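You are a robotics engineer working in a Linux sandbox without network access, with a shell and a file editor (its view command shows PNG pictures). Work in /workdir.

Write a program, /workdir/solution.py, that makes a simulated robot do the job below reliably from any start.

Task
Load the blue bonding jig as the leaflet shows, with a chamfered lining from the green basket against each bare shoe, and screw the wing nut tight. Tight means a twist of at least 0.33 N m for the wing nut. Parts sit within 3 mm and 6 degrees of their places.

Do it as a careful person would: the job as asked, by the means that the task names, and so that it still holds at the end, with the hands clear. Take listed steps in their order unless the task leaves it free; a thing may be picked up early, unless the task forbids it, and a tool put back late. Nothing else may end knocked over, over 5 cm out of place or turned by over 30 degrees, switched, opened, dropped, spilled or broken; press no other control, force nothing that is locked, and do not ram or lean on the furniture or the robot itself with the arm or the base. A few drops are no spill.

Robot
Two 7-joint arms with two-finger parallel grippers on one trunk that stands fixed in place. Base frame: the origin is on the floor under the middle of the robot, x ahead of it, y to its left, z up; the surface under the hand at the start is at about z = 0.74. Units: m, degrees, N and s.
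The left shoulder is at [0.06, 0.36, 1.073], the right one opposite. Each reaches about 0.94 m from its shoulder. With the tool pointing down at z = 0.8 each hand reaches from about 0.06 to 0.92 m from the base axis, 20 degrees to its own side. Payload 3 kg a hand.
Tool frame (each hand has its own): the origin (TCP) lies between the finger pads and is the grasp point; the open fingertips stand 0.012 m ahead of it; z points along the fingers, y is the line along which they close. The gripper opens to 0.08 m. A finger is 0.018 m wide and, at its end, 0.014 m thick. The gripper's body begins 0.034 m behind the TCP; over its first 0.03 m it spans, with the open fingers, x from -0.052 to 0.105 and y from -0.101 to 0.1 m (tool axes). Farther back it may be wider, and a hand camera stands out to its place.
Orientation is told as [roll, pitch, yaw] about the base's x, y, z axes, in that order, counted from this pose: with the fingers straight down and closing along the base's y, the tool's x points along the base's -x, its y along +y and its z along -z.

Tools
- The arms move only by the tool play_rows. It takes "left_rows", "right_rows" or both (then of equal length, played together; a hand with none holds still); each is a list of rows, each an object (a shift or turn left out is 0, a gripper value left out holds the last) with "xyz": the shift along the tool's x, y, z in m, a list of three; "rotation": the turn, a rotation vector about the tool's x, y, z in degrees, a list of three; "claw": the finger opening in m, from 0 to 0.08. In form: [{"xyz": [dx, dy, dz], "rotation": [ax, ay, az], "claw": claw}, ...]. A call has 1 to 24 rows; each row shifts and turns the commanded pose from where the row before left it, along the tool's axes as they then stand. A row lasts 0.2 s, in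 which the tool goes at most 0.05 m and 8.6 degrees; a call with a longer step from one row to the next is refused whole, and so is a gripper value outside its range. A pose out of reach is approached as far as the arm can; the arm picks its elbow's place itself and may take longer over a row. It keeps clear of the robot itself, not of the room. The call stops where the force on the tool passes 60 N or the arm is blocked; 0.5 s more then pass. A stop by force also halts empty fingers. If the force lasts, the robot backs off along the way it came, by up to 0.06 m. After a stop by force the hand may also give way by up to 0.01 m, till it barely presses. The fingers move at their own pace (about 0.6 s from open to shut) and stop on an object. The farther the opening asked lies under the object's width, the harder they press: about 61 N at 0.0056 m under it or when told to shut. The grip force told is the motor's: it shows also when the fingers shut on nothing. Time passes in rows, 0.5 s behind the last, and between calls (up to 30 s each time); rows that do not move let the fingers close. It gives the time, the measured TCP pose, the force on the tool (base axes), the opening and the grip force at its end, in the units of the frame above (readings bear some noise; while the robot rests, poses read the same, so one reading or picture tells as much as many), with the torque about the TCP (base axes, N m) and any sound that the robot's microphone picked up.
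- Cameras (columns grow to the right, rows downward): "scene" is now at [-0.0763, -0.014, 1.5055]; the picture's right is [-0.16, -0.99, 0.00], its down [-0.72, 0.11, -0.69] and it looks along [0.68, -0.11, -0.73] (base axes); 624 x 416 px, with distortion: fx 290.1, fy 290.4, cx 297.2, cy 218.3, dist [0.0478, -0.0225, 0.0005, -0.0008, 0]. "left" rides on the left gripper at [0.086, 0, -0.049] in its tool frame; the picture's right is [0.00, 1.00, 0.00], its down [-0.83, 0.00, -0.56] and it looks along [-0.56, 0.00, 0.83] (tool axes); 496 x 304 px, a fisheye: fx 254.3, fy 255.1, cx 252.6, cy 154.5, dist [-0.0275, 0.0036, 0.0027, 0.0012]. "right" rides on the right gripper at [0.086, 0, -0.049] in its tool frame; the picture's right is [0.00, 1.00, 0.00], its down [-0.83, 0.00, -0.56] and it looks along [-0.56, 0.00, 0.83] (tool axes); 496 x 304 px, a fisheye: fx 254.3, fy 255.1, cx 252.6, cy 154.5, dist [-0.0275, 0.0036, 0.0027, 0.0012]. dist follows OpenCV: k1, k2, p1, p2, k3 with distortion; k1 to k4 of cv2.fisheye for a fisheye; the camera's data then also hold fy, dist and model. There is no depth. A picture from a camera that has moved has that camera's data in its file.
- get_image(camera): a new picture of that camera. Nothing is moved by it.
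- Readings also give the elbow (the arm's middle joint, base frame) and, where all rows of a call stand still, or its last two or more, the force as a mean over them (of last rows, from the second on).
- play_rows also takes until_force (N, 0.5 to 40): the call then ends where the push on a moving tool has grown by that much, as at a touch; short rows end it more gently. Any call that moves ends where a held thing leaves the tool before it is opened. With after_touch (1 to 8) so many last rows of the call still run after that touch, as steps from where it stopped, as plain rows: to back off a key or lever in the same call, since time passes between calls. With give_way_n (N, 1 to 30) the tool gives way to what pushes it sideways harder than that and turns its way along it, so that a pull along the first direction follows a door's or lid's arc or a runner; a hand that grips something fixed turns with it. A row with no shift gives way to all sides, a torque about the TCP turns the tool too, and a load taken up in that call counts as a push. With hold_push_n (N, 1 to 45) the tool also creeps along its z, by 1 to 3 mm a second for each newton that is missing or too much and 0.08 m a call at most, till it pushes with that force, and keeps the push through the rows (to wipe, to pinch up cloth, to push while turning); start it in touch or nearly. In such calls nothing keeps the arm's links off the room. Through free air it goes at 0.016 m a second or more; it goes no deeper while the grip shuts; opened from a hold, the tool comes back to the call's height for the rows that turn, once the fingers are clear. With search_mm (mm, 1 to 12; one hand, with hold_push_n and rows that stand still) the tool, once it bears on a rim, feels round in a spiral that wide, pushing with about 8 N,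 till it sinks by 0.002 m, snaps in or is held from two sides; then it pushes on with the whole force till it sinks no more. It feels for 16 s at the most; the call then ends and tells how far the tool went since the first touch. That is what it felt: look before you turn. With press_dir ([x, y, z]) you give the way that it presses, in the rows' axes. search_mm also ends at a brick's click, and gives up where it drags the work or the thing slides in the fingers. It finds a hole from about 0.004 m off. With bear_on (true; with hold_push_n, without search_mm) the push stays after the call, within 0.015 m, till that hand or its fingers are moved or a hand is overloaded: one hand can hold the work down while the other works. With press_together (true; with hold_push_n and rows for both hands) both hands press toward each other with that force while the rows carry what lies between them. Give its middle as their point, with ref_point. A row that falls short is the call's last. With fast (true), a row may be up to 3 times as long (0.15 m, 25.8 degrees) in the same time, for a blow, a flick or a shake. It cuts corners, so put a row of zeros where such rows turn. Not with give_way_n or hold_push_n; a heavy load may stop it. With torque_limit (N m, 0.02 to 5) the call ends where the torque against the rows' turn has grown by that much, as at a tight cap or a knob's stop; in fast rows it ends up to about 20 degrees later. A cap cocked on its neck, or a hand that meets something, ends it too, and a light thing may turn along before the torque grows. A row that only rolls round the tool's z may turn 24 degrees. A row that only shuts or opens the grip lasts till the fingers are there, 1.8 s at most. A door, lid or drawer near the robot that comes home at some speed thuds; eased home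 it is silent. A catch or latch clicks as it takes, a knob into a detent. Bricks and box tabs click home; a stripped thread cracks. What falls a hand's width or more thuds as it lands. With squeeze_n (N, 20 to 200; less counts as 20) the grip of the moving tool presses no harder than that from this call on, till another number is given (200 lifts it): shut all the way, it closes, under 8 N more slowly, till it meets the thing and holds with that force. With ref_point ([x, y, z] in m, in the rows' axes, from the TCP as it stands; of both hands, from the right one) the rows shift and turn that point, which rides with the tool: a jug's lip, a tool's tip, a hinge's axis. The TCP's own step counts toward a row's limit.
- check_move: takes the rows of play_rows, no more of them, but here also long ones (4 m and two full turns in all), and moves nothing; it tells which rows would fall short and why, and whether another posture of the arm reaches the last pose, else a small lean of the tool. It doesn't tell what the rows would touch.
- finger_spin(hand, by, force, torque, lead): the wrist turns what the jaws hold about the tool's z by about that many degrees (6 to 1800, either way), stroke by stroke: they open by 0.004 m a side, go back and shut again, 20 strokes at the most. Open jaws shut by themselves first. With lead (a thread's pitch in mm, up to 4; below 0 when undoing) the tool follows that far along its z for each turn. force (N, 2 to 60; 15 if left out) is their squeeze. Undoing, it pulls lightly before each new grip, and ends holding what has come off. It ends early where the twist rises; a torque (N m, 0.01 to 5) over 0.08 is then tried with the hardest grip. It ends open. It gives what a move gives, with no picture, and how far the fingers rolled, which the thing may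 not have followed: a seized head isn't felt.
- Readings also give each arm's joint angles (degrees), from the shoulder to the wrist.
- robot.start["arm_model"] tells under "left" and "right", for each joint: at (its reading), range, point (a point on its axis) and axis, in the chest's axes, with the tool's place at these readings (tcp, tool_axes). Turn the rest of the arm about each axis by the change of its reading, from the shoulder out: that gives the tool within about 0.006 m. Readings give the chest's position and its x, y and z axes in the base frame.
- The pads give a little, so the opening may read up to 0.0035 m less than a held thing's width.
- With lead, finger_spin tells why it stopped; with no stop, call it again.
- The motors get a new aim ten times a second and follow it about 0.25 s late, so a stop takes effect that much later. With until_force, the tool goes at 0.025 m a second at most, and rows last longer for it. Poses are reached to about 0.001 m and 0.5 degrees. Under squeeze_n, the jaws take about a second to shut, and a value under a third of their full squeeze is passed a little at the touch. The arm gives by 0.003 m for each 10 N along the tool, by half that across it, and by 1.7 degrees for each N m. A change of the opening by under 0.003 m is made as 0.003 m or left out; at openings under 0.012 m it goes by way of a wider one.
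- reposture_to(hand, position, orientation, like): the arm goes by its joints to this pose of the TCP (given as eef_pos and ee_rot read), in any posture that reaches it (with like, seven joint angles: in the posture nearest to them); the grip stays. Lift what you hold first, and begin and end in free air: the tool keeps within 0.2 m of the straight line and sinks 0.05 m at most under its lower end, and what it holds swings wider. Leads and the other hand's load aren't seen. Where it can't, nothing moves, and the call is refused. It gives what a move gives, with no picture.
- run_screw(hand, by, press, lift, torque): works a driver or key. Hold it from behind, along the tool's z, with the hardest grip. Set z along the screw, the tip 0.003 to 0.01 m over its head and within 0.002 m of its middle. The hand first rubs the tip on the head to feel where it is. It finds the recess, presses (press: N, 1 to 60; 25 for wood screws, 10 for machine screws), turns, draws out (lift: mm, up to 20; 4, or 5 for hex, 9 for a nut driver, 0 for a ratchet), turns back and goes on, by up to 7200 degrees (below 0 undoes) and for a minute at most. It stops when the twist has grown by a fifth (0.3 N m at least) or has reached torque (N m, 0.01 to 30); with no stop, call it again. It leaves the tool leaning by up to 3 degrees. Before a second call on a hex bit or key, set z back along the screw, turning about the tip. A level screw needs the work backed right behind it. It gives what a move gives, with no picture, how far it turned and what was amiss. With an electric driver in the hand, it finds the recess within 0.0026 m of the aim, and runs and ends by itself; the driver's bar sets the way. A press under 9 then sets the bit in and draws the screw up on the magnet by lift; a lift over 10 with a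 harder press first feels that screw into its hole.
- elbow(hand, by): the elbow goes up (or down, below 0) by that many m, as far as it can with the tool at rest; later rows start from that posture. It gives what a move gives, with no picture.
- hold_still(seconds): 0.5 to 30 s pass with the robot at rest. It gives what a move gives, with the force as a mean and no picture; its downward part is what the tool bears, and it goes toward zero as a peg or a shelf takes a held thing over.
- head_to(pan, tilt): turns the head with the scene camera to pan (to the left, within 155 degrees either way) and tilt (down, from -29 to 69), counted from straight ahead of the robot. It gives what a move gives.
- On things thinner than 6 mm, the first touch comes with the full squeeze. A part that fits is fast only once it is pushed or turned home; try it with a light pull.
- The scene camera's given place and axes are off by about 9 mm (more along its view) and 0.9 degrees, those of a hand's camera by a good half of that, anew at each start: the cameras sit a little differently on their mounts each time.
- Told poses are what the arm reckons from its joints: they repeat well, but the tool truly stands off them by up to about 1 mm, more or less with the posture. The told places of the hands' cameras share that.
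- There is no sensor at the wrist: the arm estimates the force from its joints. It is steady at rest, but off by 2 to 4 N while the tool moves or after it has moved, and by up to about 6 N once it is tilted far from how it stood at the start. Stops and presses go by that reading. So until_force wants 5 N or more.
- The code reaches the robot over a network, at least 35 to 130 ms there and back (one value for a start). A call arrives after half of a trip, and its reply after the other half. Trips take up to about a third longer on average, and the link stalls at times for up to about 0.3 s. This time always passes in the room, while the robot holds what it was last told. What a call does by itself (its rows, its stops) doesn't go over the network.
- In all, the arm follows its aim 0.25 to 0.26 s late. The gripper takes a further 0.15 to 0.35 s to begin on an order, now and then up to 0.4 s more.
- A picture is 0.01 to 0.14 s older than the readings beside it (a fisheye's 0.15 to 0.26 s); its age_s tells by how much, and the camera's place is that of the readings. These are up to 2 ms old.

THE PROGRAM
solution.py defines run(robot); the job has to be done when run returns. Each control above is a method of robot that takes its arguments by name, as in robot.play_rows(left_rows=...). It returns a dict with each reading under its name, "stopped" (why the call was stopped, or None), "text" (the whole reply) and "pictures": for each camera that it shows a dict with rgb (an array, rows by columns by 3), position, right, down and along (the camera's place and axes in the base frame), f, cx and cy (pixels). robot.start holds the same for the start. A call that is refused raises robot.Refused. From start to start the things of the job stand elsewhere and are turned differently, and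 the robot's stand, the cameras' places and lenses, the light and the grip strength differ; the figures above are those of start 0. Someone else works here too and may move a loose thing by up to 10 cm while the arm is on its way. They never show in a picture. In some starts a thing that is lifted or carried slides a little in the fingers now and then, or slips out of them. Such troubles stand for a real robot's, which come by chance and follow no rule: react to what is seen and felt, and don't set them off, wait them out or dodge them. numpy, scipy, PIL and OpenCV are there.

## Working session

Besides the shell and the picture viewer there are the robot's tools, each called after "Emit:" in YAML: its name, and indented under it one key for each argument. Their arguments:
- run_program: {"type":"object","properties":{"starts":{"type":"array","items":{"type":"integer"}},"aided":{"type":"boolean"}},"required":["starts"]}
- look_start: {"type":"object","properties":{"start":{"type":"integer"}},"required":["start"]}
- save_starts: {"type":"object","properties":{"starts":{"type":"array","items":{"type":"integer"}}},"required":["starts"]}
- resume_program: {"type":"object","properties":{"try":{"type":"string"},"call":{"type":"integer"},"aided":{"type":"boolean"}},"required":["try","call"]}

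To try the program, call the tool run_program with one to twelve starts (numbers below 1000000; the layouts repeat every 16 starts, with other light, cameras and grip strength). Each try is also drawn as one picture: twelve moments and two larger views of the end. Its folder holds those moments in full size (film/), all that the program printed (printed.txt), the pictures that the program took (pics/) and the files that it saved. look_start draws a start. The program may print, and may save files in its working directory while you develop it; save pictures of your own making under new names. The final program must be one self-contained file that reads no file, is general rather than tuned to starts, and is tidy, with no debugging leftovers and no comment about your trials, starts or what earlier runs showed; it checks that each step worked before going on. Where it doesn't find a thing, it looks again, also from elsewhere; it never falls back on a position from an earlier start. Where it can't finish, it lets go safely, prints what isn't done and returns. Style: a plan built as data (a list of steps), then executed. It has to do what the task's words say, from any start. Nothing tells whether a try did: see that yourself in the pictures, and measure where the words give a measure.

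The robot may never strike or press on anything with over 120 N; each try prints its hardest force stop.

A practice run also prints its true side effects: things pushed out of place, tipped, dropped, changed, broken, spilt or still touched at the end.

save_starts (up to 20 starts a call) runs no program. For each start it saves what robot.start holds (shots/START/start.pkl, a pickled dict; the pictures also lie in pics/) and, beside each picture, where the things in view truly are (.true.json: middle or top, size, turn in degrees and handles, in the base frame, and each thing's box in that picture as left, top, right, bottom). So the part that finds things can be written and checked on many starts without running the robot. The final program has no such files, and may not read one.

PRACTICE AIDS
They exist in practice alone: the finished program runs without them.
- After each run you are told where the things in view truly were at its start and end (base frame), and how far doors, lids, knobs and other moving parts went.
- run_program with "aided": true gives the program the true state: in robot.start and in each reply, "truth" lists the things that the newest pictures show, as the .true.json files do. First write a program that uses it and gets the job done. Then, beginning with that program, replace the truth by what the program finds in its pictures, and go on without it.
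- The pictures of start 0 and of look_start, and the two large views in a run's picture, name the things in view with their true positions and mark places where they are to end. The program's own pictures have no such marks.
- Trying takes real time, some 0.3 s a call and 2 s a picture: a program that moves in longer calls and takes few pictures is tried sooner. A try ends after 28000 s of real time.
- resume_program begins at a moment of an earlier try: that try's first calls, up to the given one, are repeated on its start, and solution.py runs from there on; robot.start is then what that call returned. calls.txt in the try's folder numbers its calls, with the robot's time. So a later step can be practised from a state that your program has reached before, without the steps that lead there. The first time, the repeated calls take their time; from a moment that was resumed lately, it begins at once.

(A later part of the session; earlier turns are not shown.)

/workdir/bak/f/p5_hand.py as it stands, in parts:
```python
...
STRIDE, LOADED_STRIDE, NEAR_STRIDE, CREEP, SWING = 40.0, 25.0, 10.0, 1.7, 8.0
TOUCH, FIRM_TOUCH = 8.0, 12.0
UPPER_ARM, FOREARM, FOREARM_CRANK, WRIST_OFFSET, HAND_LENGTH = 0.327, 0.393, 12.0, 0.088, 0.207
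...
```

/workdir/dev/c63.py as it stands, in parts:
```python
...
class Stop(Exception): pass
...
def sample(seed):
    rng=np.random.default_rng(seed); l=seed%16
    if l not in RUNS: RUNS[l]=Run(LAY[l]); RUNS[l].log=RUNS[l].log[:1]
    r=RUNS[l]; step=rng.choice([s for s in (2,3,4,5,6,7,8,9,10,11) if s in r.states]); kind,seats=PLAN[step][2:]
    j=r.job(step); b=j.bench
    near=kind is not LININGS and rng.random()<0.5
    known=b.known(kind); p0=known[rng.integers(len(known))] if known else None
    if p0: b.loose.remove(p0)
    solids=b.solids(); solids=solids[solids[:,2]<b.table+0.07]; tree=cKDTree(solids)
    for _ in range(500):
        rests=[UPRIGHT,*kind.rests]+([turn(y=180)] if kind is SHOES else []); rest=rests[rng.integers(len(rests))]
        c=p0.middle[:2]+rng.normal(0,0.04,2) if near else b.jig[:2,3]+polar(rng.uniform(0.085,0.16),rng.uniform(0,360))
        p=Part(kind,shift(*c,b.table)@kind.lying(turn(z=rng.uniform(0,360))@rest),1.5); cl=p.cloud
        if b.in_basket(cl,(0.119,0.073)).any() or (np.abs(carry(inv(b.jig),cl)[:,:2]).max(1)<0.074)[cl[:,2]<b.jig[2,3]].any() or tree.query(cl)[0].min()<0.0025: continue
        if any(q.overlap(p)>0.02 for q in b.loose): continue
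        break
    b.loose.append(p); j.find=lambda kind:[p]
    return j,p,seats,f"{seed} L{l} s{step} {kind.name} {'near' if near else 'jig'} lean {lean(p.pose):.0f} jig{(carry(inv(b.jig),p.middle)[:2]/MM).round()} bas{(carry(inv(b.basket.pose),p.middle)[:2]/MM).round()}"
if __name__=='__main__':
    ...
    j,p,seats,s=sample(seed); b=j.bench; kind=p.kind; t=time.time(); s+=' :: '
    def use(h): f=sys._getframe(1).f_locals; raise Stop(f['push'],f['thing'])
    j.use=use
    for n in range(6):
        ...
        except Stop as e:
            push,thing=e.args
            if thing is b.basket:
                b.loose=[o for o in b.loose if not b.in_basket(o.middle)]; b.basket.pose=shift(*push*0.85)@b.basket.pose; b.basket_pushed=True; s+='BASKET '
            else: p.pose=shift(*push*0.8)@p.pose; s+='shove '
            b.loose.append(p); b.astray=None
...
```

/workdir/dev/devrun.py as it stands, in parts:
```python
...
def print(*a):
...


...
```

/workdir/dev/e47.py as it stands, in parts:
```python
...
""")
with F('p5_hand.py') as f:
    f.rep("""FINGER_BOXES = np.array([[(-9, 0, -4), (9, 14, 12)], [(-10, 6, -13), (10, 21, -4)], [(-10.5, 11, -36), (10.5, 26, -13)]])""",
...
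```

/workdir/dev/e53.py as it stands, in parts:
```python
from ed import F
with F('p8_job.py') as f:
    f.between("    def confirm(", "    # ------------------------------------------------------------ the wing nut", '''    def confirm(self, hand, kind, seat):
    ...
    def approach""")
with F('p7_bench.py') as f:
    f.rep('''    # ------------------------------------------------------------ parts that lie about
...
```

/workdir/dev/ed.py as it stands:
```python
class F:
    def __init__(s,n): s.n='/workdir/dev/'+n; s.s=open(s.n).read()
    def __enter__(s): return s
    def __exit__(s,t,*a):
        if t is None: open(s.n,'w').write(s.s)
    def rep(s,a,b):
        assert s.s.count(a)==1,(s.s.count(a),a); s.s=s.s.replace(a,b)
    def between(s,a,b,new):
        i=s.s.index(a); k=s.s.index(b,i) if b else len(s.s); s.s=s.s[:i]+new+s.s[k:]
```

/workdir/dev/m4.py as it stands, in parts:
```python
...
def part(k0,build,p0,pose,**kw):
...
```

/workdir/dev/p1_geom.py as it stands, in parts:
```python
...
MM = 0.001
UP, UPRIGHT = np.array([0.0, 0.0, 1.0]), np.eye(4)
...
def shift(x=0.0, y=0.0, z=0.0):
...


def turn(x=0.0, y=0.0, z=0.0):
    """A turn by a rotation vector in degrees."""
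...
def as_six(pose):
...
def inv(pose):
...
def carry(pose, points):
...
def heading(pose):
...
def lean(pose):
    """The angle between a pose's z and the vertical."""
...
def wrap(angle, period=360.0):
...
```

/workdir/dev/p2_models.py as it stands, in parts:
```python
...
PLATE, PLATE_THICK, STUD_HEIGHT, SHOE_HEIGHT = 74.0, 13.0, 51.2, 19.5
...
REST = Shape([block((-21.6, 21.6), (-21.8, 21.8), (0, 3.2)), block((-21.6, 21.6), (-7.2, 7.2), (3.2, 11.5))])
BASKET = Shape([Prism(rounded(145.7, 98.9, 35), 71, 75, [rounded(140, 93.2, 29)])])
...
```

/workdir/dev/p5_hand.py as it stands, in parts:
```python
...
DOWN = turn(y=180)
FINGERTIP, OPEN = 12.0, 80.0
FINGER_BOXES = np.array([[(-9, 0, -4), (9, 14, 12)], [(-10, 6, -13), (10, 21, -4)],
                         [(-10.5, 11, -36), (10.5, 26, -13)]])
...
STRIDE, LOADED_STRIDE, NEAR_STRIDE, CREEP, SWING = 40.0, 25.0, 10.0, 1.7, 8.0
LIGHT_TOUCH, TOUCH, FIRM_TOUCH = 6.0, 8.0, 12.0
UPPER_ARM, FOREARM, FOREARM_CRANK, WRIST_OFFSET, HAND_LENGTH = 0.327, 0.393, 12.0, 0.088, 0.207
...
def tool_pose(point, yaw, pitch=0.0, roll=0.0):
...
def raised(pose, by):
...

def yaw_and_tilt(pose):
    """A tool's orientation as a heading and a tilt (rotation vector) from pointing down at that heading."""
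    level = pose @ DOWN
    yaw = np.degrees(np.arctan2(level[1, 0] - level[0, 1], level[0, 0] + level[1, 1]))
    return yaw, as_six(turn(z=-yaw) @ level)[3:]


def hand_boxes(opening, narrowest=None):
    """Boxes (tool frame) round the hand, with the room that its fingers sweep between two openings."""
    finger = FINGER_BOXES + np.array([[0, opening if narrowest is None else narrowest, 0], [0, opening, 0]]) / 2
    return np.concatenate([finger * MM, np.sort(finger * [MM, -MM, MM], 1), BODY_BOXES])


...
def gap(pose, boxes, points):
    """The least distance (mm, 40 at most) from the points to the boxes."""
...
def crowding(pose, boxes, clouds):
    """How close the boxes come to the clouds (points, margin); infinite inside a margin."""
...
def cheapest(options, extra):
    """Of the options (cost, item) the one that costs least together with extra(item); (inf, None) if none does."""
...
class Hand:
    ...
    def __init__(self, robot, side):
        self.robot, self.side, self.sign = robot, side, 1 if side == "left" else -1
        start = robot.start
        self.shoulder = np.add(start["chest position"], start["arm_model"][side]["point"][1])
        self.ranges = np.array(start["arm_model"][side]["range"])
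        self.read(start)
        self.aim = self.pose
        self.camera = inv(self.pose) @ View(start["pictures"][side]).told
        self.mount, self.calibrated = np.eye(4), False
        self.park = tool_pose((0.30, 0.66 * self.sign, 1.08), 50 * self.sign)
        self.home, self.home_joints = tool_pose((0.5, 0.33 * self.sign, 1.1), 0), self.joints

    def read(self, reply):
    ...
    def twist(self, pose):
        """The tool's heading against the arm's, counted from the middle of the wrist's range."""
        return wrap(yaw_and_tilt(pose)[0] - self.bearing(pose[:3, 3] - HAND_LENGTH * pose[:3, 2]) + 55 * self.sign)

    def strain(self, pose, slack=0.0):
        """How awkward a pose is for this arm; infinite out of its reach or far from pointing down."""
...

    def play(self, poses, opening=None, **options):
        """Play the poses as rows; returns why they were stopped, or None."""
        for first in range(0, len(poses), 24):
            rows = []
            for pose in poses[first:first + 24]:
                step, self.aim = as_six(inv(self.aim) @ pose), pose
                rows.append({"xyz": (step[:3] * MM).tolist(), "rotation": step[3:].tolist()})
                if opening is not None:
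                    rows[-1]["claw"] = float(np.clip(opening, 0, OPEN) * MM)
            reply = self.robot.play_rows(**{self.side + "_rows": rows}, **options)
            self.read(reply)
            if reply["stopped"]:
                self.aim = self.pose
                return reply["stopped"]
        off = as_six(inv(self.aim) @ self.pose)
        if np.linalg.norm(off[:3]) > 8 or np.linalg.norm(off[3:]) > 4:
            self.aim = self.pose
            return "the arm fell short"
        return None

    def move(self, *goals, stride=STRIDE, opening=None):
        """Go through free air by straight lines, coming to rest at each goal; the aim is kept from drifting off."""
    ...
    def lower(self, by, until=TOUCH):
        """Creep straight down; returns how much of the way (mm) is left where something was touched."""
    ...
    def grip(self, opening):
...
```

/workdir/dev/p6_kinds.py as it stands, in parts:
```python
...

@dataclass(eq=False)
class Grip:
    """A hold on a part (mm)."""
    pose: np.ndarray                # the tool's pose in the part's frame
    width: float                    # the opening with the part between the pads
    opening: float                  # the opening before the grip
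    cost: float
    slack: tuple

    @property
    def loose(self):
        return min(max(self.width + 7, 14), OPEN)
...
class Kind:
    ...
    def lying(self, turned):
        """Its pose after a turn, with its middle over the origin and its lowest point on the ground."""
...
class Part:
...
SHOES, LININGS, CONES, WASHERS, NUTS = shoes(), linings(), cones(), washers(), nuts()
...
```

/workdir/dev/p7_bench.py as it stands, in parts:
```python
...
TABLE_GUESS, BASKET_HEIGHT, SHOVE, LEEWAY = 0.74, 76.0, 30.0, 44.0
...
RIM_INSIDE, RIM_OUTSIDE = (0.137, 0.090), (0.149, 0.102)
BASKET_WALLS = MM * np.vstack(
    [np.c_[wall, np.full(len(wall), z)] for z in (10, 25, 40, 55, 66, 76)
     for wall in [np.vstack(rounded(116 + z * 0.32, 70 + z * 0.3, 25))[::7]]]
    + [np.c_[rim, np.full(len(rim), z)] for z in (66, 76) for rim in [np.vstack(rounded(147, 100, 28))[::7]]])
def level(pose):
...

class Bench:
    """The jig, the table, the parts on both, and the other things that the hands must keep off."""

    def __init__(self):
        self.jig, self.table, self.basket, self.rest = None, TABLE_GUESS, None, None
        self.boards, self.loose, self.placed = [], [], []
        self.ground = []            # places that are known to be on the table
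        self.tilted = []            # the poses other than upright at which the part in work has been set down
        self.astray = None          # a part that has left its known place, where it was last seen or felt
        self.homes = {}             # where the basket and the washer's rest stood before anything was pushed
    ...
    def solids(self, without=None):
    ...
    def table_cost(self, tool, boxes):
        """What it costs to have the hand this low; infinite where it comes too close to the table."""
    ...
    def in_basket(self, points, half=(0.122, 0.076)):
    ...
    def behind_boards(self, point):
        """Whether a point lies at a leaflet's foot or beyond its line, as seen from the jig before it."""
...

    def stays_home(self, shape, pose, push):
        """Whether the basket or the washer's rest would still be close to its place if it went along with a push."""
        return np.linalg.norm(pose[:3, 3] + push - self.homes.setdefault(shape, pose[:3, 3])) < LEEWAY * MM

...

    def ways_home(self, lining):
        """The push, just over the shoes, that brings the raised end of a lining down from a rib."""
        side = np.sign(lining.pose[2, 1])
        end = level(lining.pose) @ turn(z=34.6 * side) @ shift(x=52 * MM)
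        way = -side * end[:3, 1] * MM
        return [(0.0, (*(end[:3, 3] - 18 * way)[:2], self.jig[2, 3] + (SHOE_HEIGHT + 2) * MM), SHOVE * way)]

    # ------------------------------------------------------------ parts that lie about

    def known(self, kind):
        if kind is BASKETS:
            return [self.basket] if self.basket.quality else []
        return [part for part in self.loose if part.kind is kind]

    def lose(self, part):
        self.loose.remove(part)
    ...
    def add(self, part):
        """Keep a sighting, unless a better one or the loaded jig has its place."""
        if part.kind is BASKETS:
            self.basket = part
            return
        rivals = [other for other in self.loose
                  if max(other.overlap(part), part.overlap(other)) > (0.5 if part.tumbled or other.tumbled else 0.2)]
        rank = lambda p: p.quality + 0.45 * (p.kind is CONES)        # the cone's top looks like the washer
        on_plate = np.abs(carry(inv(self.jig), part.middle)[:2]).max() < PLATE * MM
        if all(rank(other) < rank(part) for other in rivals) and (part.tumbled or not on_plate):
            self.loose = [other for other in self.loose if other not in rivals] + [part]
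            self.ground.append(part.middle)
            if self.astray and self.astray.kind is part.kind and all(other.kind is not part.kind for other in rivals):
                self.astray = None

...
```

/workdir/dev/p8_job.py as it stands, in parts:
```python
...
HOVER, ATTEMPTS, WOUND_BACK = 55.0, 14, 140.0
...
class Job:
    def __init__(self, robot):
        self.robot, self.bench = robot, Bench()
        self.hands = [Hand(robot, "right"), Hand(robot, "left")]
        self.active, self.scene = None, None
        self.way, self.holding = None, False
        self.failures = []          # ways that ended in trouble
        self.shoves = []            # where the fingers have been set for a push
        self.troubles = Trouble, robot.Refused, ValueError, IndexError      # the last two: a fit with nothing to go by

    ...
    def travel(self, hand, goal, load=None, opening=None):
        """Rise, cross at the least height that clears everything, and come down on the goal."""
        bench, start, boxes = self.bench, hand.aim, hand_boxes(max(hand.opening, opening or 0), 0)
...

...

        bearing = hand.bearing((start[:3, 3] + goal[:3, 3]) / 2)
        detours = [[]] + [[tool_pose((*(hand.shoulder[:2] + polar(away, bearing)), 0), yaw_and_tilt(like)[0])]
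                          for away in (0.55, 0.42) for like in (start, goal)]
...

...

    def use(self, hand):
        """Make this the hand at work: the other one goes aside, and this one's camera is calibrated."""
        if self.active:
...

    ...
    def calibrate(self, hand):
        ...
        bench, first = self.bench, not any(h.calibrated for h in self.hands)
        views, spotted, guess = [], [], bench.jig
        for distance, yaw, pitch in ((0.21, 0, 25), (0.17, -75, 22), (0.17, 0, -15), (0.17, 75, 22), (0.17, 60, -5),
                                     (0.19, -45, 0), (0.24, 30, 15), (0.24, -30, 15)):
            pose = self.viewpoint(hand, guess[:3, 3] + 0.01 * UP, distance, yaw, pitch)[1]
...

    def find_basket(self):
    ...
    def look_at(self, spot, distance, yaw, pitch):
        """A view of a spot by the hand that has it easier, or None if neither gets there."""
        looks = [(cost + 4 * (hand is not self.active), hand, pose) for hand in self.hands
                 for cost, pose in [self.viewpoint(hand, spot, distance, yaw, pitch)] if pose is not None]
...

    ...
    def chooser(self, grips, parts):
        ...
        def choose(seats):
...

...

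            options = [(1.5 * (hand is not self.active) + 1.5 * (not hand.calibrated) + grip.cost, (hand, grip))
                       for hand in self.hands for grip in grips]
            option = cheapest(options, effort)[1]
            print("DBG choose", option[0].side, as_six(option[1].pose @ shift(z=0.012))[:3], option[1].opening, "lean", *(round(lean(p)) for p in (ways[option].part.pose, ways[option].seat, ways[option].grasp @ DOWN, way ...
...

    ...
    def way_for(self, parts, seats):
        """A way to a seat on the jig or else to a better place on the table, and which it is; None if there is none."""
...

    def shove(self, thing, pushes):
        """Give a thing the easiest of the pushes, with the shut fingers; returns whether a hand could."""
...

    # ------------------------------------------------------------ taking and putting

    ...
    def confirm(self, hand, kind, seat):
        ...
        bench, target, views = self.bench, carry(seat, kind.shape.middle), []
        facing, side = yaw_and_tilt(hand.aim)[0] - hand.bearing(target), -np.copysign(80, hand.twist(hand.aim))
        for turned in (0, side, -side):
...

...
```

```bash
cd /workdir/dev; export OMP_NUM_THREADS=1 OPENBLAS_NUM_THREADS=1; python - <<'E'
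from ed import F
with F('p7_bench.py') as f:
    f.rep('''class Bench:
''','''@dataclass(eq=False)
class Push:
    """A stroke of the fingertips that shifts a thing."""
    cost: float
    place: tuple                # where their lowest point meets it
    by: np.ndarray
    drags: bool = False         # they press on it from above, rather than against its side


class Bench:
''')
    f.between("    def stays_home(self","    # ------------------------------------------------------------ parts that lie about",'''    def stays_home(self, shape, pose, by):
        """Whether the basket or the washer's rest would still be close to its place after a shift."""
        return np.linalg.norm(pose[:3, 3] + by - self.homes.setdefault(shape, pose[:3, 3])) < LEEWAY * MM

    def ways_out(self, part):
        """The pushes that give a part more room."""
        others, cloud, middle = cKDTree(self.solids()), part.cloud, part.middle
        inland = self.basket.pose if self.in_basket(middle) else self.jig
        bearers = [(shape, pose) for shape, pose in (self.basket.body, (REST, self.rest))
                   if pose is inland or (pose is not None and np.linalg.norm(middle - pose[:3, 3]) < 0.04)]
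        low, high = cloud[:, 2].min(), cloud[:, 2].max()
        for angle in heading(inland) + np.arange(0, 360, 30):
            by = turn(z=angle)[:3, 0] * SHOVE * MM
            room = [others.query(cloud + 2 * MM * UP + share * by)[0].min() / MM for share in np.linspace(0, 1, 5)]
            if min(room) < min(room[0], 3) - 1:
                continue
            cost = 0.4 * max(45 - room[-1], 0) + 250 * np.linalg.norm((middle + by - inland[:3, 3])[:2])
            ahead, aside, _ = carry(turn(z=-angle), cloud - middle).T / MM
            rear = middle + ahead[abs(aside) < 6].min() / SHOVE * by
            yield Push(cost, (*rear[:2], low + 1.8 * MM), by)
            yield Push(cost + 4, (*rear[:2], cloud[abs(aside) < 6, 2].max() - 4 * MM), by)
            if part.kind is not NUTS and all(self.stays_home(*bearer, by) for bearer in bearers):
                for share in (0, 0.6):
                    top = cloud[np.hypot(ahead - share * ahead.max(), aside).argmin()]
                    yield Push(cost + 12 + 5 * share, (*top[:2], high + 2 * MM), by, drags=True)

    def ways_aside(self, part):
        """The push that takes the basket a little away from a part beside it, if it meets nothing."""
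        basket, others = self.basket.pose, self.solids(without=self.basket)
        side = basket @ turn(z=np.copysign(90, carry(inv(basket), part.middle)[1]))
        by = -1.2 * SHOVE * MM * side[:3, 0]
        beside = self.in_basket(part.middle, np.add(RIM_OUTSIDE, 0.11)) and not self.in_basket(part.middle)
        room = cKDTree(others[~self.in_basket(others)]).query(carry(basket, BASKET_WALLS) + by)[0].min()
        if beside and room > 0.015 and self.stays_home(BASKET, basket, by):
            yield Push(0.0, carry(side, (RIM_OUTSIDE[1], 0, (BASKET_HEIGHT - 12) * MM)), by)

    def ways_home(self, lining):
        """The push, just over the shoes, that brings the raised end of a lining down from a rib."""
        side = np.sign(lining.pose[2, 1])
        end = level(lining.pose) @ turn(z=34.6 * side) @ shift(x=52 * MM)
        yield Push(0.0, (*end[:2, 3], self.jig[2, 3] + (SHOE_HEIGHT + 2) * MM), -20 * MM * side * end[:3, 1])

''')
    f.rep('''        if all(rank(other) < rank(part) for other in rivals) and (part.tumbled or not on_plate):
''','''        if (all(rank(other) < rank(part) for other in rivals) and (part.tumbled or not on_plate)
                and not self.behind_boards(part.middle)):
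''')
with F('p5_hand.py') as f:
    f.between("    def play(self, poses, opening=None","            reply = self.robot.play_rows",'''    def play(self, poses, opening=None, **options):
        """Play the poses as rows, with one opening or one for each; returns why they were stopped, or None."""
        steps = list(zip(poses, np.broadcast_to(opening, len(poses))))
        for first in range(0, len(steps), 24):
            rows = []
            for pose, claw in steps[first:first + 24]:
                step, self.aim = as_six(inv(self.aim) @ pose), pose
                rows.append({"xyz": (step[:3] * MM).tolist(), "rotation": step[3:].tolist()})
                if claw is not None:
                    rows[-1]["claw"] = float(np.clip(claw, 0, OPEN) * MM)
''')
    f.rep("LIGHT_TOUCH, TOUCH, FIRM_TOUCH = 6.0, 8.0, 12.0","TOUCH, FIRM_TOUCH = 8.0, 12.0")
    f.rep("        self.mount, self.calibrated = np.eye(4), False\n","        self.mount, self.calibrated, self.calibrations = np.eye(4), False, 0\n")
with F('p8_job.py') as f:
    f.between("    def shove(self, thing, pushes):","    # ------------------------------------------------------------ taking and putting",'''    def stroke(self, hand, thing, push, turned, clouds):
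        """The cost of a push with the tool turned this way, and the tool's poses and openings along it.

        While one finger drags a part over the basket's bottom, the other stays at the wall and holds the basket back.
        """
        bench, shut, length = self.bench, hand_boxes(0), np.linalg.norm(push.by) / MM
        corner = -np.sign(turned[2, :3].round(2)) * FINGER_BOXES[0, 1] * MM
        start, way = shift(*push.place) @ turned @ shift(*-corner), push.by / length
        while not push.drags and gap(start, shut, thing.cloud) < 2.5:
            start = shift(*-3 * way) @ start
        pries = push.drags and bench.in_basket(thing.middle)
        gone, found = np.linspace(0, length + 4, 10), (np.inf, None)
        for first in range(0, 45 if pries else 1, 4):
            openings = first + pries * gone
            poses = [shift(*by * way) @ start @ shift(y=-np.copysign(opening / 2 * MM, start[:3, 1] @ way))
                     for by, opening in zip(gone, openings)]
            costs = (hand.strain(pose) + bench.table_cost(pose, boxes) + crowding(pose, boxes, clouds)
                     for i in (0, 9, 4) for by in (-4 * push.drags, 25)
                     for pose, boxes in [(raised(poses[i], by), hand_boxes(openings[i]))])
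            costs = list(itertools.takewhile(np.isfinite, costs))
            if len(costs) < 6 or (pries and abs(start[:3, 0] @ way) > 0.1 * MM):
                break
            found = np.mean(costs), (hand, push, poses, openings)
        return found

    def shove(self, thing, pushes, outlook=lambda *by: 0):
        """Give a thing the easiest push, counting what its shift costs afterward; returns whether a hand could."""
        clouds, strokes = self.bench.clouds(without=thing), {}

        def try_with(push, hand, *angles):
            turned = tool_pose((0, 0, 0), *angles)
            cost, strokes[push, hand, *angles] = self.stroke(hand, thing, push, turned, clouds)
            return cost

        def effort(push):
            options = [(self.reluctance(hand) + 0.1 * (pitch + abs(roll)), (push, hand, yaw, pitch, roll))
                       for hand in self.hands for pitch in (0, 15, 30) for roll in (0, 10, -10, 20, -20, 23, -23)
                       for yaw in np.degrees(np.arctan2(push.by[1], push.by[0])) + np.arange(0, 360, 15)]
            cost, option = cheapest(options, lambda option: try_with(*option))
            if option is None:
                return np.inf
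            strokes[push] = strokes[option]
            return cost + outlook(*push.by) + 30 * sum(push.is_like(earlier) for earlier in self.pushes)

        if chosen := cheapest([(push.cost, push) for push in pushes], effort)[1]:
            self.make_stroke(thing, *strokes[chosen])
        return chosen is not None

    def make_stroke(self, thing, hand, push, poses, openings):
        print("DBG shove", thing.kind.name, hand.side, push.drags, push.by / MM, openings[[0, -1]], as_six(poses[0])[:3], yaw_and_tilt(poses[0]))
        self.pushes.append(push)
        self.use(hand)
        self.travel(hand, raised(poses[0], 25), opening=openings[0])
        if hand.lower(25) < 1:
            if push.drags:
                slowly = np.repeat(range(len(poses)), [9] + [2] * (len(poses) - 1))
                hand.play([poses[i] for i in slowly], openings[slowly], hold_push_n=TOUCH,
                          press_dir=(-poses[0][2, :3]).tolist())
                hand.aim = hand.pose
            else:
                hand.play([hand.aim @ inv(poses[0]) @ pose for pose in poses], until_force=TOUCH)
            print("DBG shoved", (hand.pose - poses[-1])[:3, 3] / MM, hand.force, hand.opening)
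            thing.pose = shift(*push.by) @ thing.pose
        hand.move(raised(hand.aim, HOVER), stride=NEAR_STRIDE)
        hand.grip(OPEN)

    def make_room(self, part, seats):
        """Push the basket away from a part that no hand can take, or else the part toward where one can."""
        bench = self.bench

        @cache
        def outlook(*by):
            pushed = lambda count: replace(part, pose=shift(*np.multiply(count, by)) @ part.pose)
            return 20 * next((count for count in (1, 2) if self.way_for([pushed(count)], seats)), 3) - 20

        bench.lose(part)
        if self.shove(bench.basket, bench.ways_aside(part)):
            bench.loose = [other for other in bench.loose if not bench.in_basket(other.middle, RIM_OUTSIDE)]
            self.find_basket()
        else:
            self.shove(bench.astray, bench.ways_out(part), outlook)

''')
    f.rep("        self.shoves = []            # where the fingers have been set for a push\n","        self.pushes = []            # pushes that have been made\n")
    f.rep('''    def use(self, hand):
''','''    def reluctance(self, hand):
        """What it costs to change to a hand; much, if its camera could not be calibrated."""
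        return 2 * (hand is not self.active) + (not hand.calibrated) * (1.5 + 20 * hand.calibrations)

    def use(self, hand):
''')
    f.rep("        views, spotted, guess = [], [], bench.jig\n","        views, spotted, guess = [], [], bench.jig\n        hand.calibrations += 1\n")
    f.rep("(cost + 4 * (hand is not self.active), hand, pose)","(cost + 2 * self.reluctance(hand), hand, pose)")
    f.rep('''            options = [(1.5 * (hand is not self.active) + 1.5 * (not hand.calibrated) + grip.cost, (hand, grip))
                       for hand in self.hands for grip in grips]
''','''            options = [(self.reluctance(hand) + grip.cost, (hand, grip)) for hand in self.hands for grip in grips]
''')
with F('p7_bench.py') as f:
    f.rep('''rather than against its side

''','''rather than against its side

    def is_like(self, other):
        return np.linalg.norm(np.r_[self.place, self.by] - np.r_[other.place, other.by]) < 6 * MM

''')
E
python --version; python - <<'E'
s=open('/workdir/dev/c63.py').read()
s=s.replace("    def use(h): f=sys._getframe(1).f_locals; raise Stop(f['push'],f['thing'])\n","    def use(h): f=sys._getframe(1).f_locals; raise Stop(f['push'],f['thing'],f['openings'])\n")
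s=s.replace("push,thing=e.args","P,thing,op=e.args; push=P.by").replace("*push*0.85","*push").replace("*push*0.8","*push*0.9").replace("s+='shove '","s+=(f'pry{op[0]:.0f} ' if op[-1] else 'drag ' if P.drags else 'shove ')")
s=s.replace("    for _ in range(500):\n","    inside=seed>=1000\n    for _ in range(500):\n")
s=s.replace("step=rng.choice([s for s in (2,3,4,5,6,7,8,9,10,11) if s in r.states])","step=8 if seed>=1000 else rng.choice([s for s in (2,3,4,5,6,7,8,9,10,11) if s in r.states])")
s=s.replace("        p=Part(kind,shift(*c,b.table)","""        if inside:
            t=kind.lying(turn(z=rng.choice([0,90,180,270])+rng.normal(0,25))@rest); e=carry(t,kind.shape.points); c=rng.normal(0,(0.09,0.055))
            c=np.clip(c,-np.array([0.117,0.071])-e.min(0)[:2],np.array([0.117,0.071])-e.max(0)[:2]); p=Part(kind,b.basket.pose@shift(*c,0)@t,1.5); p.pose[2,3]+=b.table+0.003-p.cloud[:,2].min(); break
        p=Part(kind,shift(*c,b.table)""")
s=s.replace("lean {lean(p.pose):.0f} jig","lean {lean(p.pose):.0f} up {p.pose[2,0]:.0f} along {wrap(np.degrees(np.arctan2(*(inv(b.basket.pose)@p.pose)[1::-1,1])),180):.0f} jig")
open('/workdir/dev/c63.py','w').write(s)
E
(timeout 570 python c63.py "range(1000,1030)" > /tmp/m1.txt 2>&1 &); timeout 570 python c63.py "[235,161,194,185,287,86,166]+list(range(1030,1050))" > /tmp/m2.txt 2>&1; cat /tmp/m1.txt /tmp/m2.txt | sed 's/jig\[[^]]*\]//'
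```

```text
Python 3.13.15
1000 L8 s8 lining jig lean 0 up 0 along -41  bas[ 14. -54.] :: OK direct 3
1001 L9 s8 lining jig lean 90 up 1 along -60  bas[-94. -20.] :: pry8 shove OK regrip 66
1002 L10 s8 lining jig lean 90 up -1 along 2  bas[-87.  60.] :: FAIL 28
1003 L11 s8 lining jig lean 0 up -0 along 80  bas[-5. 41.] :: OK direct 1
1004 L12 s8 lining jig lean 90 up 1 along -89  bas[106.  41.] :: FAIL 48
1005 L13 s8 lining jig lean 90 up -1 along 86  bas[ 92. -35.] :: pry0 pry36 shove OK regrip 106
235 L11 s8 lining jig lean 90 up -1 along 90  bas[ 127. -233.] :: drag OK regrip 29
161 L1 s11 wing nut jig lean 125 up -0 along -66  bas[ 144. -131.] :: BASKET shove shove OK regrip 51
194 L2 s11 wing nut jig lean 90 up 0 along 69  bas[ -68. -156.] :: BASKET shove OK regrip 13
185 L9 s4 shoe jig lean 90 up -1 along 28  bas[  28. -103.] :: BASKET shove shove OK regrip 32
287 L15 s11 wing nut jig lean 90 up 0 along -85  bas[ -71. -265.] :: shove OK regrip 4
86 L6 s11 wing nut near lean 90 up -0 along -5  bas[ 141. -368.] :: FAIL 33
166 L6 s11 wing nut near lean 90 up -0 along 22  bas[ 124. -416.] :: FAIL 36
1030 L6 s8 lining jig lean 90 up -1 along 67  bas[97. 40.] :: pry8 pry28 shove OK regrip 113
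1031 L7 s8 lining jig lean 90 up 1 along -76  bas[ 55. -40.] :: OK regrip 5
1032 L8 s8 lining jig lean 90 up -1 along 13  bas[86. 51.] :: pry28 pry36 shove OK regrip 111
1033 L9 s8 lining jig lean 90 up -1 along -0  bas[-88.  -8.] :: pry16 shove shove OK regrip 86
```

```bash
cd /workdir/dev; export OMP_NUM_THREADS=1 OPENBLAS_NUM_THREADS=1; pkill -f c63.py; cat > c65.py <<'E'
__name__='x'
exec(open('c63.py').read())
np.set_printoptions(precision=1,suppress=True,linewidth=170,legacy='1.25')
for seed in map(int,sys.argv[1:]):
    j,p,seats,s=sample(seed); b=j.bench; print(s); b.lose(p); W=carry(b.basket.pose,BASKET_WALLS); shut=hand_boxes(0)
    for P in b.ways_out(p):
        if not P.drags: continue
        rows=[]
        for yaw in np.degrees(np.arctan2(P.by[1],P.by[0]))+np.arange(0,360,15):
          for pitch in (-30,-22,-15,-8,0,8,15,22,30):
            for roll in (-26,-23,-20,-15,-10,0,10,15,20,23,26):
                t=tool_pose((0,0,0),yaw,pitch,roll); corner=-np.sign(t[2,:3].round(2))*FINGER_BOXES[0,1]*MM
                st=raised(shift(*P.place)@t@shift(*-corner),-4)
                if np.isfinite(b.table_cost(st,shut)):
                    g=min(gap(st,shut,W),gap(shift(*P.by)@st,shut,W))
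                    if g>0: rows.append((round(g,1),round(wrap(yaw-np.degrees(np.arctan2(P.by[1],P.by[0])))),pitch,roll,[round(h.strain(st),1) for h in j.hands]))
        rows.sort(reverse=True)
        print((b.basket.pose[:3,:3].T@P.by/MM).round(),(carry(inv(b.basket.pose),P.place)/MM).round(),rows[:2],'| pry',[r for r in rows if abs(r[1])==90][:3])
E
time python c65.py 1002 1004
```

```text
1002 L10 s8 lining jig lean 90 up -1 along 2 jig[-70. 278.] bas[-87.  60.]
[30.  0. -0.] [-89.  62.  18.] [(3.4, -105, -8, -26, [inf, 0.0]), (2.4, -105, -8, -23, [inf, 0.0])] | pry [(0.1, 90, -22, 23, [inf, 1.4]), (0.1, 90, -30, 26, [inf, 0.9]), (0.1, -90, 30, -26, [inf, 0.1])]
[30.  0. -0.] [-69.  60.  18.] [(6.3, -105, -8, -26, [inf, 0.0]), (4.6, -105, -8, -23, [inf, 0.0])] | pry [(2.2, 90, -30, 23, [3.0, 1.2]), (2.2, -90, 30, -23, [3.5, 0.1]), (2.0, 90, -30, 26, [3.6, 1.2])]
[15. 26.  0.] [-89.  62.  18.] [] | pry []
[15. 26.  0.] [-81.  70.  18.] [] | pry []
[-26.  15.   0.] [-89.  62.  18.] [] | pry []
[-26.  15.   0.] [-103.   69.   18.] [] | pry []
[  0. -30.  -0.] [-89.  62.  18.] [(0.1, 0, 22, -23, [inf, 0.1])] | pry []
[  0. -30.  -0.] [-89.  55.  18.] [(4.0, -15, 15, -26, [inf, 0.1]), (3.4, 0, 15, -23, [inf, 0.1])] | pry []
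[ 15. -26.  -0.] [-89.  62.  18.] [(0.1, -30, 30, -26, [inf, 0.1]), (0.1, -30, 22, -23, [inf, 0.1])] | pry []
[ 15. -26.  -0.] [-80.  51.  18.] [(7.7, -45, 15, -26, [5.7, 0.1]), (6.3, -30, 8, -20, [4.2, 0.1])] | pry [(2.4, 90, 8, 23, [1.6, 0.6]), (1.0, 90, 15, 26, [3.0, 0.6]), (1.0, -90, 15, -20, [inf, 0.1])]
[ 26. -15.  -0.] [-89.  62.  18.] [(3.4, -75, -8, -26, [inf, 0.0]), (2.4, -75, -8, -23, [inf, 0.0])] | pry []
[ 26. -15.  -0.] [-72.  51.  18.] [(8.5, -75, 22, -26, [5.2, 0.1]), (7.6, -60, 0, -20, [5.2, 0.1])] | pry [(6.0, -90, 22, -26, [inf, 0.0]), (4.8, -90, 15, -26, [inf, 0.0]), (3.8, -90, 15, -23, [inf, 0.0])]
1004 L12 s8 lining jig lean 90 up 1 along -89 jig[142. 244.] bas[106.  41.]
[30. -0.  0.] [104.  43.  18.] [] | pry []
[30. -0.  0.] [112.  44.  18.] [] | pry []
[26. 15.  0.] [104.  43.  18.] [] | pry []
[26. 15.  0.] [116.  48.  18.] [] | pry []
[15. 26.  0.] [104.  43.  18.] [] | pry []
[15. 26.  0.] [116.  57.  18.] [] | pry []
[-0. 30.  0.] [104.  43.  18.] [] | pry []
[-0. 30.  0.] [107.  58.  18.] [] | pry []
[-15.  26.  -0.] [104.  43.  18.] [] | pry []
[-15.  26.  -0.] [97. 57. 18.] [] | pry []
[-26.  15.  -0.] [104.  43.  18.] [] | pry []
[-26.  15.  -0.] [97. 49. 18.] [(2.6, 135, -8, 26, [1.8, 2.3]), (1.1, 135, -8, 23, [2.2, 2.0])] | pry []
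[-30.   0.  -0.] [104.  43.  18.] [(2.2, 0, 15, -23, [1.5, 0.3]), (1.2, 165, -22, 26, [0.9, 0.4])] | pry []
[-30.   0.  -0.] [102.  41.  18.] [(3.2, -15, 15, -26, [0.8, 0.3]), (2.8, 0, 15, -23, [1.4, 0.3])] | pry [(0.1, 90, 22, 26, [4.5, 0.0]), (0.1, 90, 15, 26, [4.3, 0.0]), (0.1, -90, -15, -26, [0.3, 4.2])]
[-26. -15.  -0.] [104.  43.  18.] [(2.5, -30, 0, -20, [inf, 0.3]), (2.4, -30, -8, -20, [inf, 0.3])] | pry [(0.3, 90, 8, 26, [1.2, 0.2])]
[-26. -15.  -0.] [97. 34. 18.] [(4.7, 90, 8, 26, [0.8, 0.2]), (4.4, 105, 8, 26, [1.0, 0.2])] | pry [(4.7, 90, 8, 26, [0.8, 0.2]), (2.8, -90, 15, -26, [0.4, 2.7]), (2.2, 90, 8, 23, [1.0, 0.2])]
[-15. -26.  -0.] [104.  43.  18.] [(0.3, 60, 8, 26, [1.2, 0.2])] | pry []
[-15. -26.  -0.] [97. 25. 18.] [(4.3, 60, 8, 26, [0.7, 0.2]), (4.2, -120, 22, -26, [0.4, 3.8])] | pry []
[  0. -30.  -0.] [104.  43.  18.] [] | pry []
[  0. -30.  -0.] [107.  23.  18.] [] | pry []
[ 15. -26.   0.] [104.  43.  18.] [] | pry []
[ 15. -26.   0.] [116.  25.  18.] [] | pry []
[ 26. -15.   0.] [104.  43.  18.] [] | pry []
[ 26. -15.   0.] [116.  35.  18.] [] | pry []
real	0m46.947s
user	0m46.802s
sys	0m0.064s
```

```bash
cd /workdir/dev; export OMP_NUM_THREADS=1 OPENBLAS_NUM_THREADS=1; python - <<'E'
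from ed import F
with F('p7_bench.py') as f:
    f.rep('''        low, high = cloud[:, 2].min(), cloud[:, 2].max()
''','''        nearest = lambda point: cloud[np.linalg.norm((cloud - point)[:, :2], axis=1).argmin()]
        tops = [nearest(middle), nearest(0.35 * middle + 0.65 * nearest(inland[:3, 3]))]
''')
    f.rep("(*rear[:2], low + 1.8 * MM)","(*rear[:2], cloud[:, 2].min() + 1.8 * MM)")
    f.between("                for share in (0, 0.6):\n                    top =","    def ways_aside",'''                yield from (Push(cost + 12, (*top[:2], cloud[:, 2].max() + 2 * MM), by, drags=True) for top in tops)

''')
with F('p8_job.py') as f:
    f.between("    def stroke(self, hand","    def make_stroke",'''    def stroke(self, thing, push, turned, clouds):
        """The cost of a push with the tool turned this way, and the hand with its poses and openings along it.

        While one finger drags a part over the basket's bottom, the other stays at the wall and holds the basket back.
        """
        bench, length, found = self.bench, np.linalg.norm(push.by) / MM, (np.inf, None)
        corner = -np.sign(turned[2, :3].round(2)) * FINGER_BOXES[0, 1] * MM
        start, way = shift(*push.place) @ turned @ shift(*-corner), push.by / length
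        pries, gone = push.drags and bench.in_basket(thing.middle), np.linspace(0, length + 4, 10)
        if pries and abs(start[:3, 0] @ way) > 0.1 * MM:
            return found
        while not push.drags and gap(start, hand_boxes(0), thing.cloud) < 2.5:
            start = shift(*-3 * way) @ start
        hand = min(self.hands, key=lambda hand: self.reluctance(hand) + hand.strain(start))
        for first in range(0, 45 if pries else 1, 4):
            cost, openings = self.reluctance(hand), first + pries * gone
            poses = [shift(*by * way) @ start @ shift(y=-np.copysign(opening / 2 * MM, start[:3, 1] @ way))
                     for by, opening in zip(gone, openings)]
            for i, by in itertools.product((0, 9, 4), (-4 * push.drags, 25)):
                pose, boxes = raised(poses[i], by), hand_boxes(openings[i])
                cost += (hand.strain(pose) + bench.table_cost(pose, boxes) + crowding(pose, boxes, clouds)) / 6
                if np.isinf(cost):
                    return found
            found = cost, (hand, poses, openings)
        return found

    def shove(self, thing, pushes, outlook=lambda *by: 0):
        """Give a thing the easiest push, counting what its shift costs afterward; returns whether a hand could."""
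        clouds = [(points, margin / 2) for points, margin in self.bench.clouds(without=thing, margin=1.5)]
        stroke = cache(lambda push, angles: self.stroke(thing, push, tool_pose((0, 0, 0), *angles), clouds))

        @cache
        def best_angles(push):
            options = [(0.1 * (abs(pitch) + abs(roll)), (yaw, pitch, roll))
                       for yaw in np.degrees(np.arctan2(push.by[1], push.by[0])) + np.arange(0, 360, 15)
                       for pitch in (0, 10, -10, 22, -22, 32) for roll in (0, 10, -10, 20, -20, 23, -23, 26, -26)]
            return cheapest(options, lambda angles: stroke(push, angles)[0])

        def effort(push):
            cost = best_angles(push)[0] + 30 * sum(map(push.is_like, self.pushes))
            return cost + outlook(*push.by) if np.isfinite(cost) else cost

        if push := cheapest([(push.cost, push) for push in pushes], effort)[1]:
            self.make_stroke(thing, push, *stroke(push, best_angles(push)[1])[1])
        return push is not None

''')
    f.rep("def make_stroke(self, thing, hand, push, poses, openings)","def make_stroke(self, thing, push, hand, poses, openings)")
E
(timeout 500 python c63.py "[1002,1004,1006]" > /tmp/m1.txt 2>&1 &); timeout 500 python -m cProfile -s cumtime c63.py "[1033]" 2>&1 | head -30 | cut -c1-150; cat /tmp/m1.txt
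```

```text
1033 L9 s8 lining jig lean 90 up -1 along -0 jig[-57. 198.] bas[-88.  -8.] :: pry32 shove shove OK regrip 171
         158477199 function calls (158347591 primitive calls) in 172.035 seconds

   Ordered by: cumulative time

   ncalls  tottime  percall  cumtime  percall filename:lineno(function)
    548/1    0.007    0.000  172.036  172.036 {built-in method builtins.exec}
        1    0.009    0.009  172.036  172.036 c63.py:1(<module>)
46721/135    0.641    0.000  171.036    1.267 p5_hand.py:74(cheapest)
        3    0.000    0.000  149.283   49.761 p8_job.py:374(make_room)
        6    0.000    0.000  149.283   24.880 p8_job.py:336(shove)
       40    0.004    0.000  149.208    3.730 p8_job.py:348(effort)
       20    0.052    0.003  107.979    5.399 p8_job.py:293(way_for)
      530    0.177    0.000  107.587    0.203 p8_job.py:272(choose)
   946180    0.899    0.000  106.771    0.000 p8_job.py:275(effort)
    45400    0.604    0.000  100.767    0.002 p8_job.py:264(best_grasp)
  1244228    3.057    0.000   93.773    0.000 p5_hand.py:126(strain)
       91    0.000    0.000   85.990    0.945 {built-in method builtins.next}
       11    0.000    0.000   85.989    7.817 p8_job.py:378(outlook)
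       20    0.002    0.000   85.989    4.299 p8_job.py:381(<genexpr>)
   875814    2.152    0.000   70.605    0.000 p5_hand.py:122(twist)
   875817    4.066    0.000   66.471    0.000 p5_hand.py:37(yaw_and_tilt)
       40    0.018    0.000   63.214    1.580 p8_job.py:341(best_angles)
    47856    0.068    0.000   63.129    0.001 p8_job.py:346(<lambda>)
    47856    0.121    0.000   63.061    0.001 p8_job.py:339(<lambda>)
    47856    3.556    0.000   61.468    0.001 p8_job.py:310(stroke)
   875830   12.929    0.000   55.805    0.000 p1_geom.py:37(as_six)
   330829    0.310    0.000   53.876    0.000 p8_job.py:270(<lambda>)
   330829    0.770    0.000   53.566    0.000 p8_job.py:225(grasp_cost)
   301583   26.664    0.000   42.023    0.000 p5_hand.py:55(gap)
1002 L10 s8 lining jig lean 90 up -1 along 2 jig[-70. 278.] bas[-87.  60.] :: shove FAIL 100
```

```bash
cd /workdir/dev; export OMP_NUM_THREADS=1 OPENBLAS_NUM_THREADS=1; pkill -f c63.py; python - <<'E'
from ed import F
with F('p7_bench.py') as f:
    f.rep('''            if min(room) < min(room[0], 3) - 1:
                continue
''','''            inward = (inland[:3, 3] - middle) @ by / np.linalg.norm(inland[:3, 3] - middle) / MM
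            if min(room) < min(room[0], 3) - 1 or (self.in_basket(middle) and inward < SHOVE / 3):
                continue
''')
    f.rep("cost = 0.4 * max(45 - room[-1], 0) + 250 * np.linalg.norm((middle + by - inland[:3, 3])[:2])","cost = 0.4 * max(45 - room[-1], 0) + 0.25 * (SHOVE - inward)")
with F('p5_hand.py') as f:
    f.between("def yaw_and_tilt(pose):","def hand_boxes",'''def yaw_of(pose):
    """The heading of a tool that points more or less down."""
    return np.degrees(np.arctan2(-pose[1, 0] - pose[0, 1], pose[1, 1] - pose[0, 0]))


def yaw_and_tilt(pose):
    """A tool's orientation as a heading and a tilt (rotation vector) from pointing down at that heading."""
    return yaw_of(pose), as_six(turn(z=-yaw_of(pose)) @ pose @ DOWN)[3:]


''')
    f.rep("wrap(yaw_and_tilt(pose)[0] -","wrap(yaw_of(pose) -")
with F('p8_job.py') as f:
    f.rep("yaw_and_tilt(like)[0]","yaw_of(like)"); f.rep("yaw_and_tilt(hand.aim)[0]","yaw_of(hand.aim)")
E
python - <<'E'
exec(open('/workdir/dev/cs.py').read())
for a in ((30,10,-20),(-150,25,15)): print(yaw_and_tilt(tool_pose((0,0,0),*a)))
E
(timeout 560 python c63.py "[1002,1004,1006]+list(range(1007,1020))" > /tmp/m1.txt 2>&1 &); timeout 560 python c63.py "range(1034,1050)" > /tmp/m2.txt 2>&1; cat /tmp/m1.txt /tmp/m2.txt | sed 's/jig\[[^]]*\]//'
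```

```text
(np.float64(31.767619295821092), array([-19.79,  10.2 ,  -0.  ]))
(np.float64(-153.3435952078203), array([14.03, 25.27,  0.  ]))
1002 L10 s8 lining jig lean 90 up -1 along 2  bas[-87.  60.] :: pry12 pry44 shove OK regrip 76
1004 L12 s8 lining jig lean 90 up 1 along -89  bas[106.  41.] :: pry0 shove OK regrip 45
1034 L10 s8 lining jig lean 90 up -1 along -12  bas[86.  8.] :: pry32 shove OK regrip 49
1035 L11 s8 lining jig lean 0 up 0 along 28  bas[41.  3.] :: OK direct 2
1036 L12 s8 lining jig lean 90 up -1 along -8  bas[27. 57.] :: OK regrip 1
1037 L13 s8 lining jig lean 90 up -1 along 27  bas[58.  5.] :: shove OK regrip 17
1038 L14 s8 lining jig lean 90 up -1 along 2  bas[-30.  43.] :: OK regrip 2
1039 L15 s8 lining jig lean 90 up -1 along -7  bas[-87.   9.] :: pry32 shove OK regrip 56
1040 L0 s8 lining jig lean 0 up -0 along -19  bas[-91. -62.] :: pry0 OK direct 32
1041 L1 s8 lining jig lean 90 up 1 along -20  bas[65. -1.] :: shove OK regrip 35
1042 L2 s8 lining jig lean 90 up 1 along 30  bas[-57.  48.] :: shove OK regrip 31
1043 L3 s8 lining jig lean 90 up 1 along 33  bas[-12.  46.] :: OK regrip 4
1044 L4 s8 lining jig lean 0 up -0 along 70  bas[-17.  24.] :: OK direct 1
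1045 L5 s8 lining jig lean 90 up 1 along 11  bas[  4. -20.] :: OK regrip 4
1046 L6 s8 lining jig lean 0 up -0 along 52  bas[-46.  21.] :: OK direct 1
1047 L7 s8 lining jig lean 0 up 0 along 80  bas[55. 28.] :: OK direct 2
1048 L8 s8 lining jig lean 90 up 1 along -62  bas[-42.  41.] :: OK regrip 3
1049 L9 s8 lining jig lean 90 up 1 along -24  bas[75. 20.] :: shove shove OK regrip 68
```

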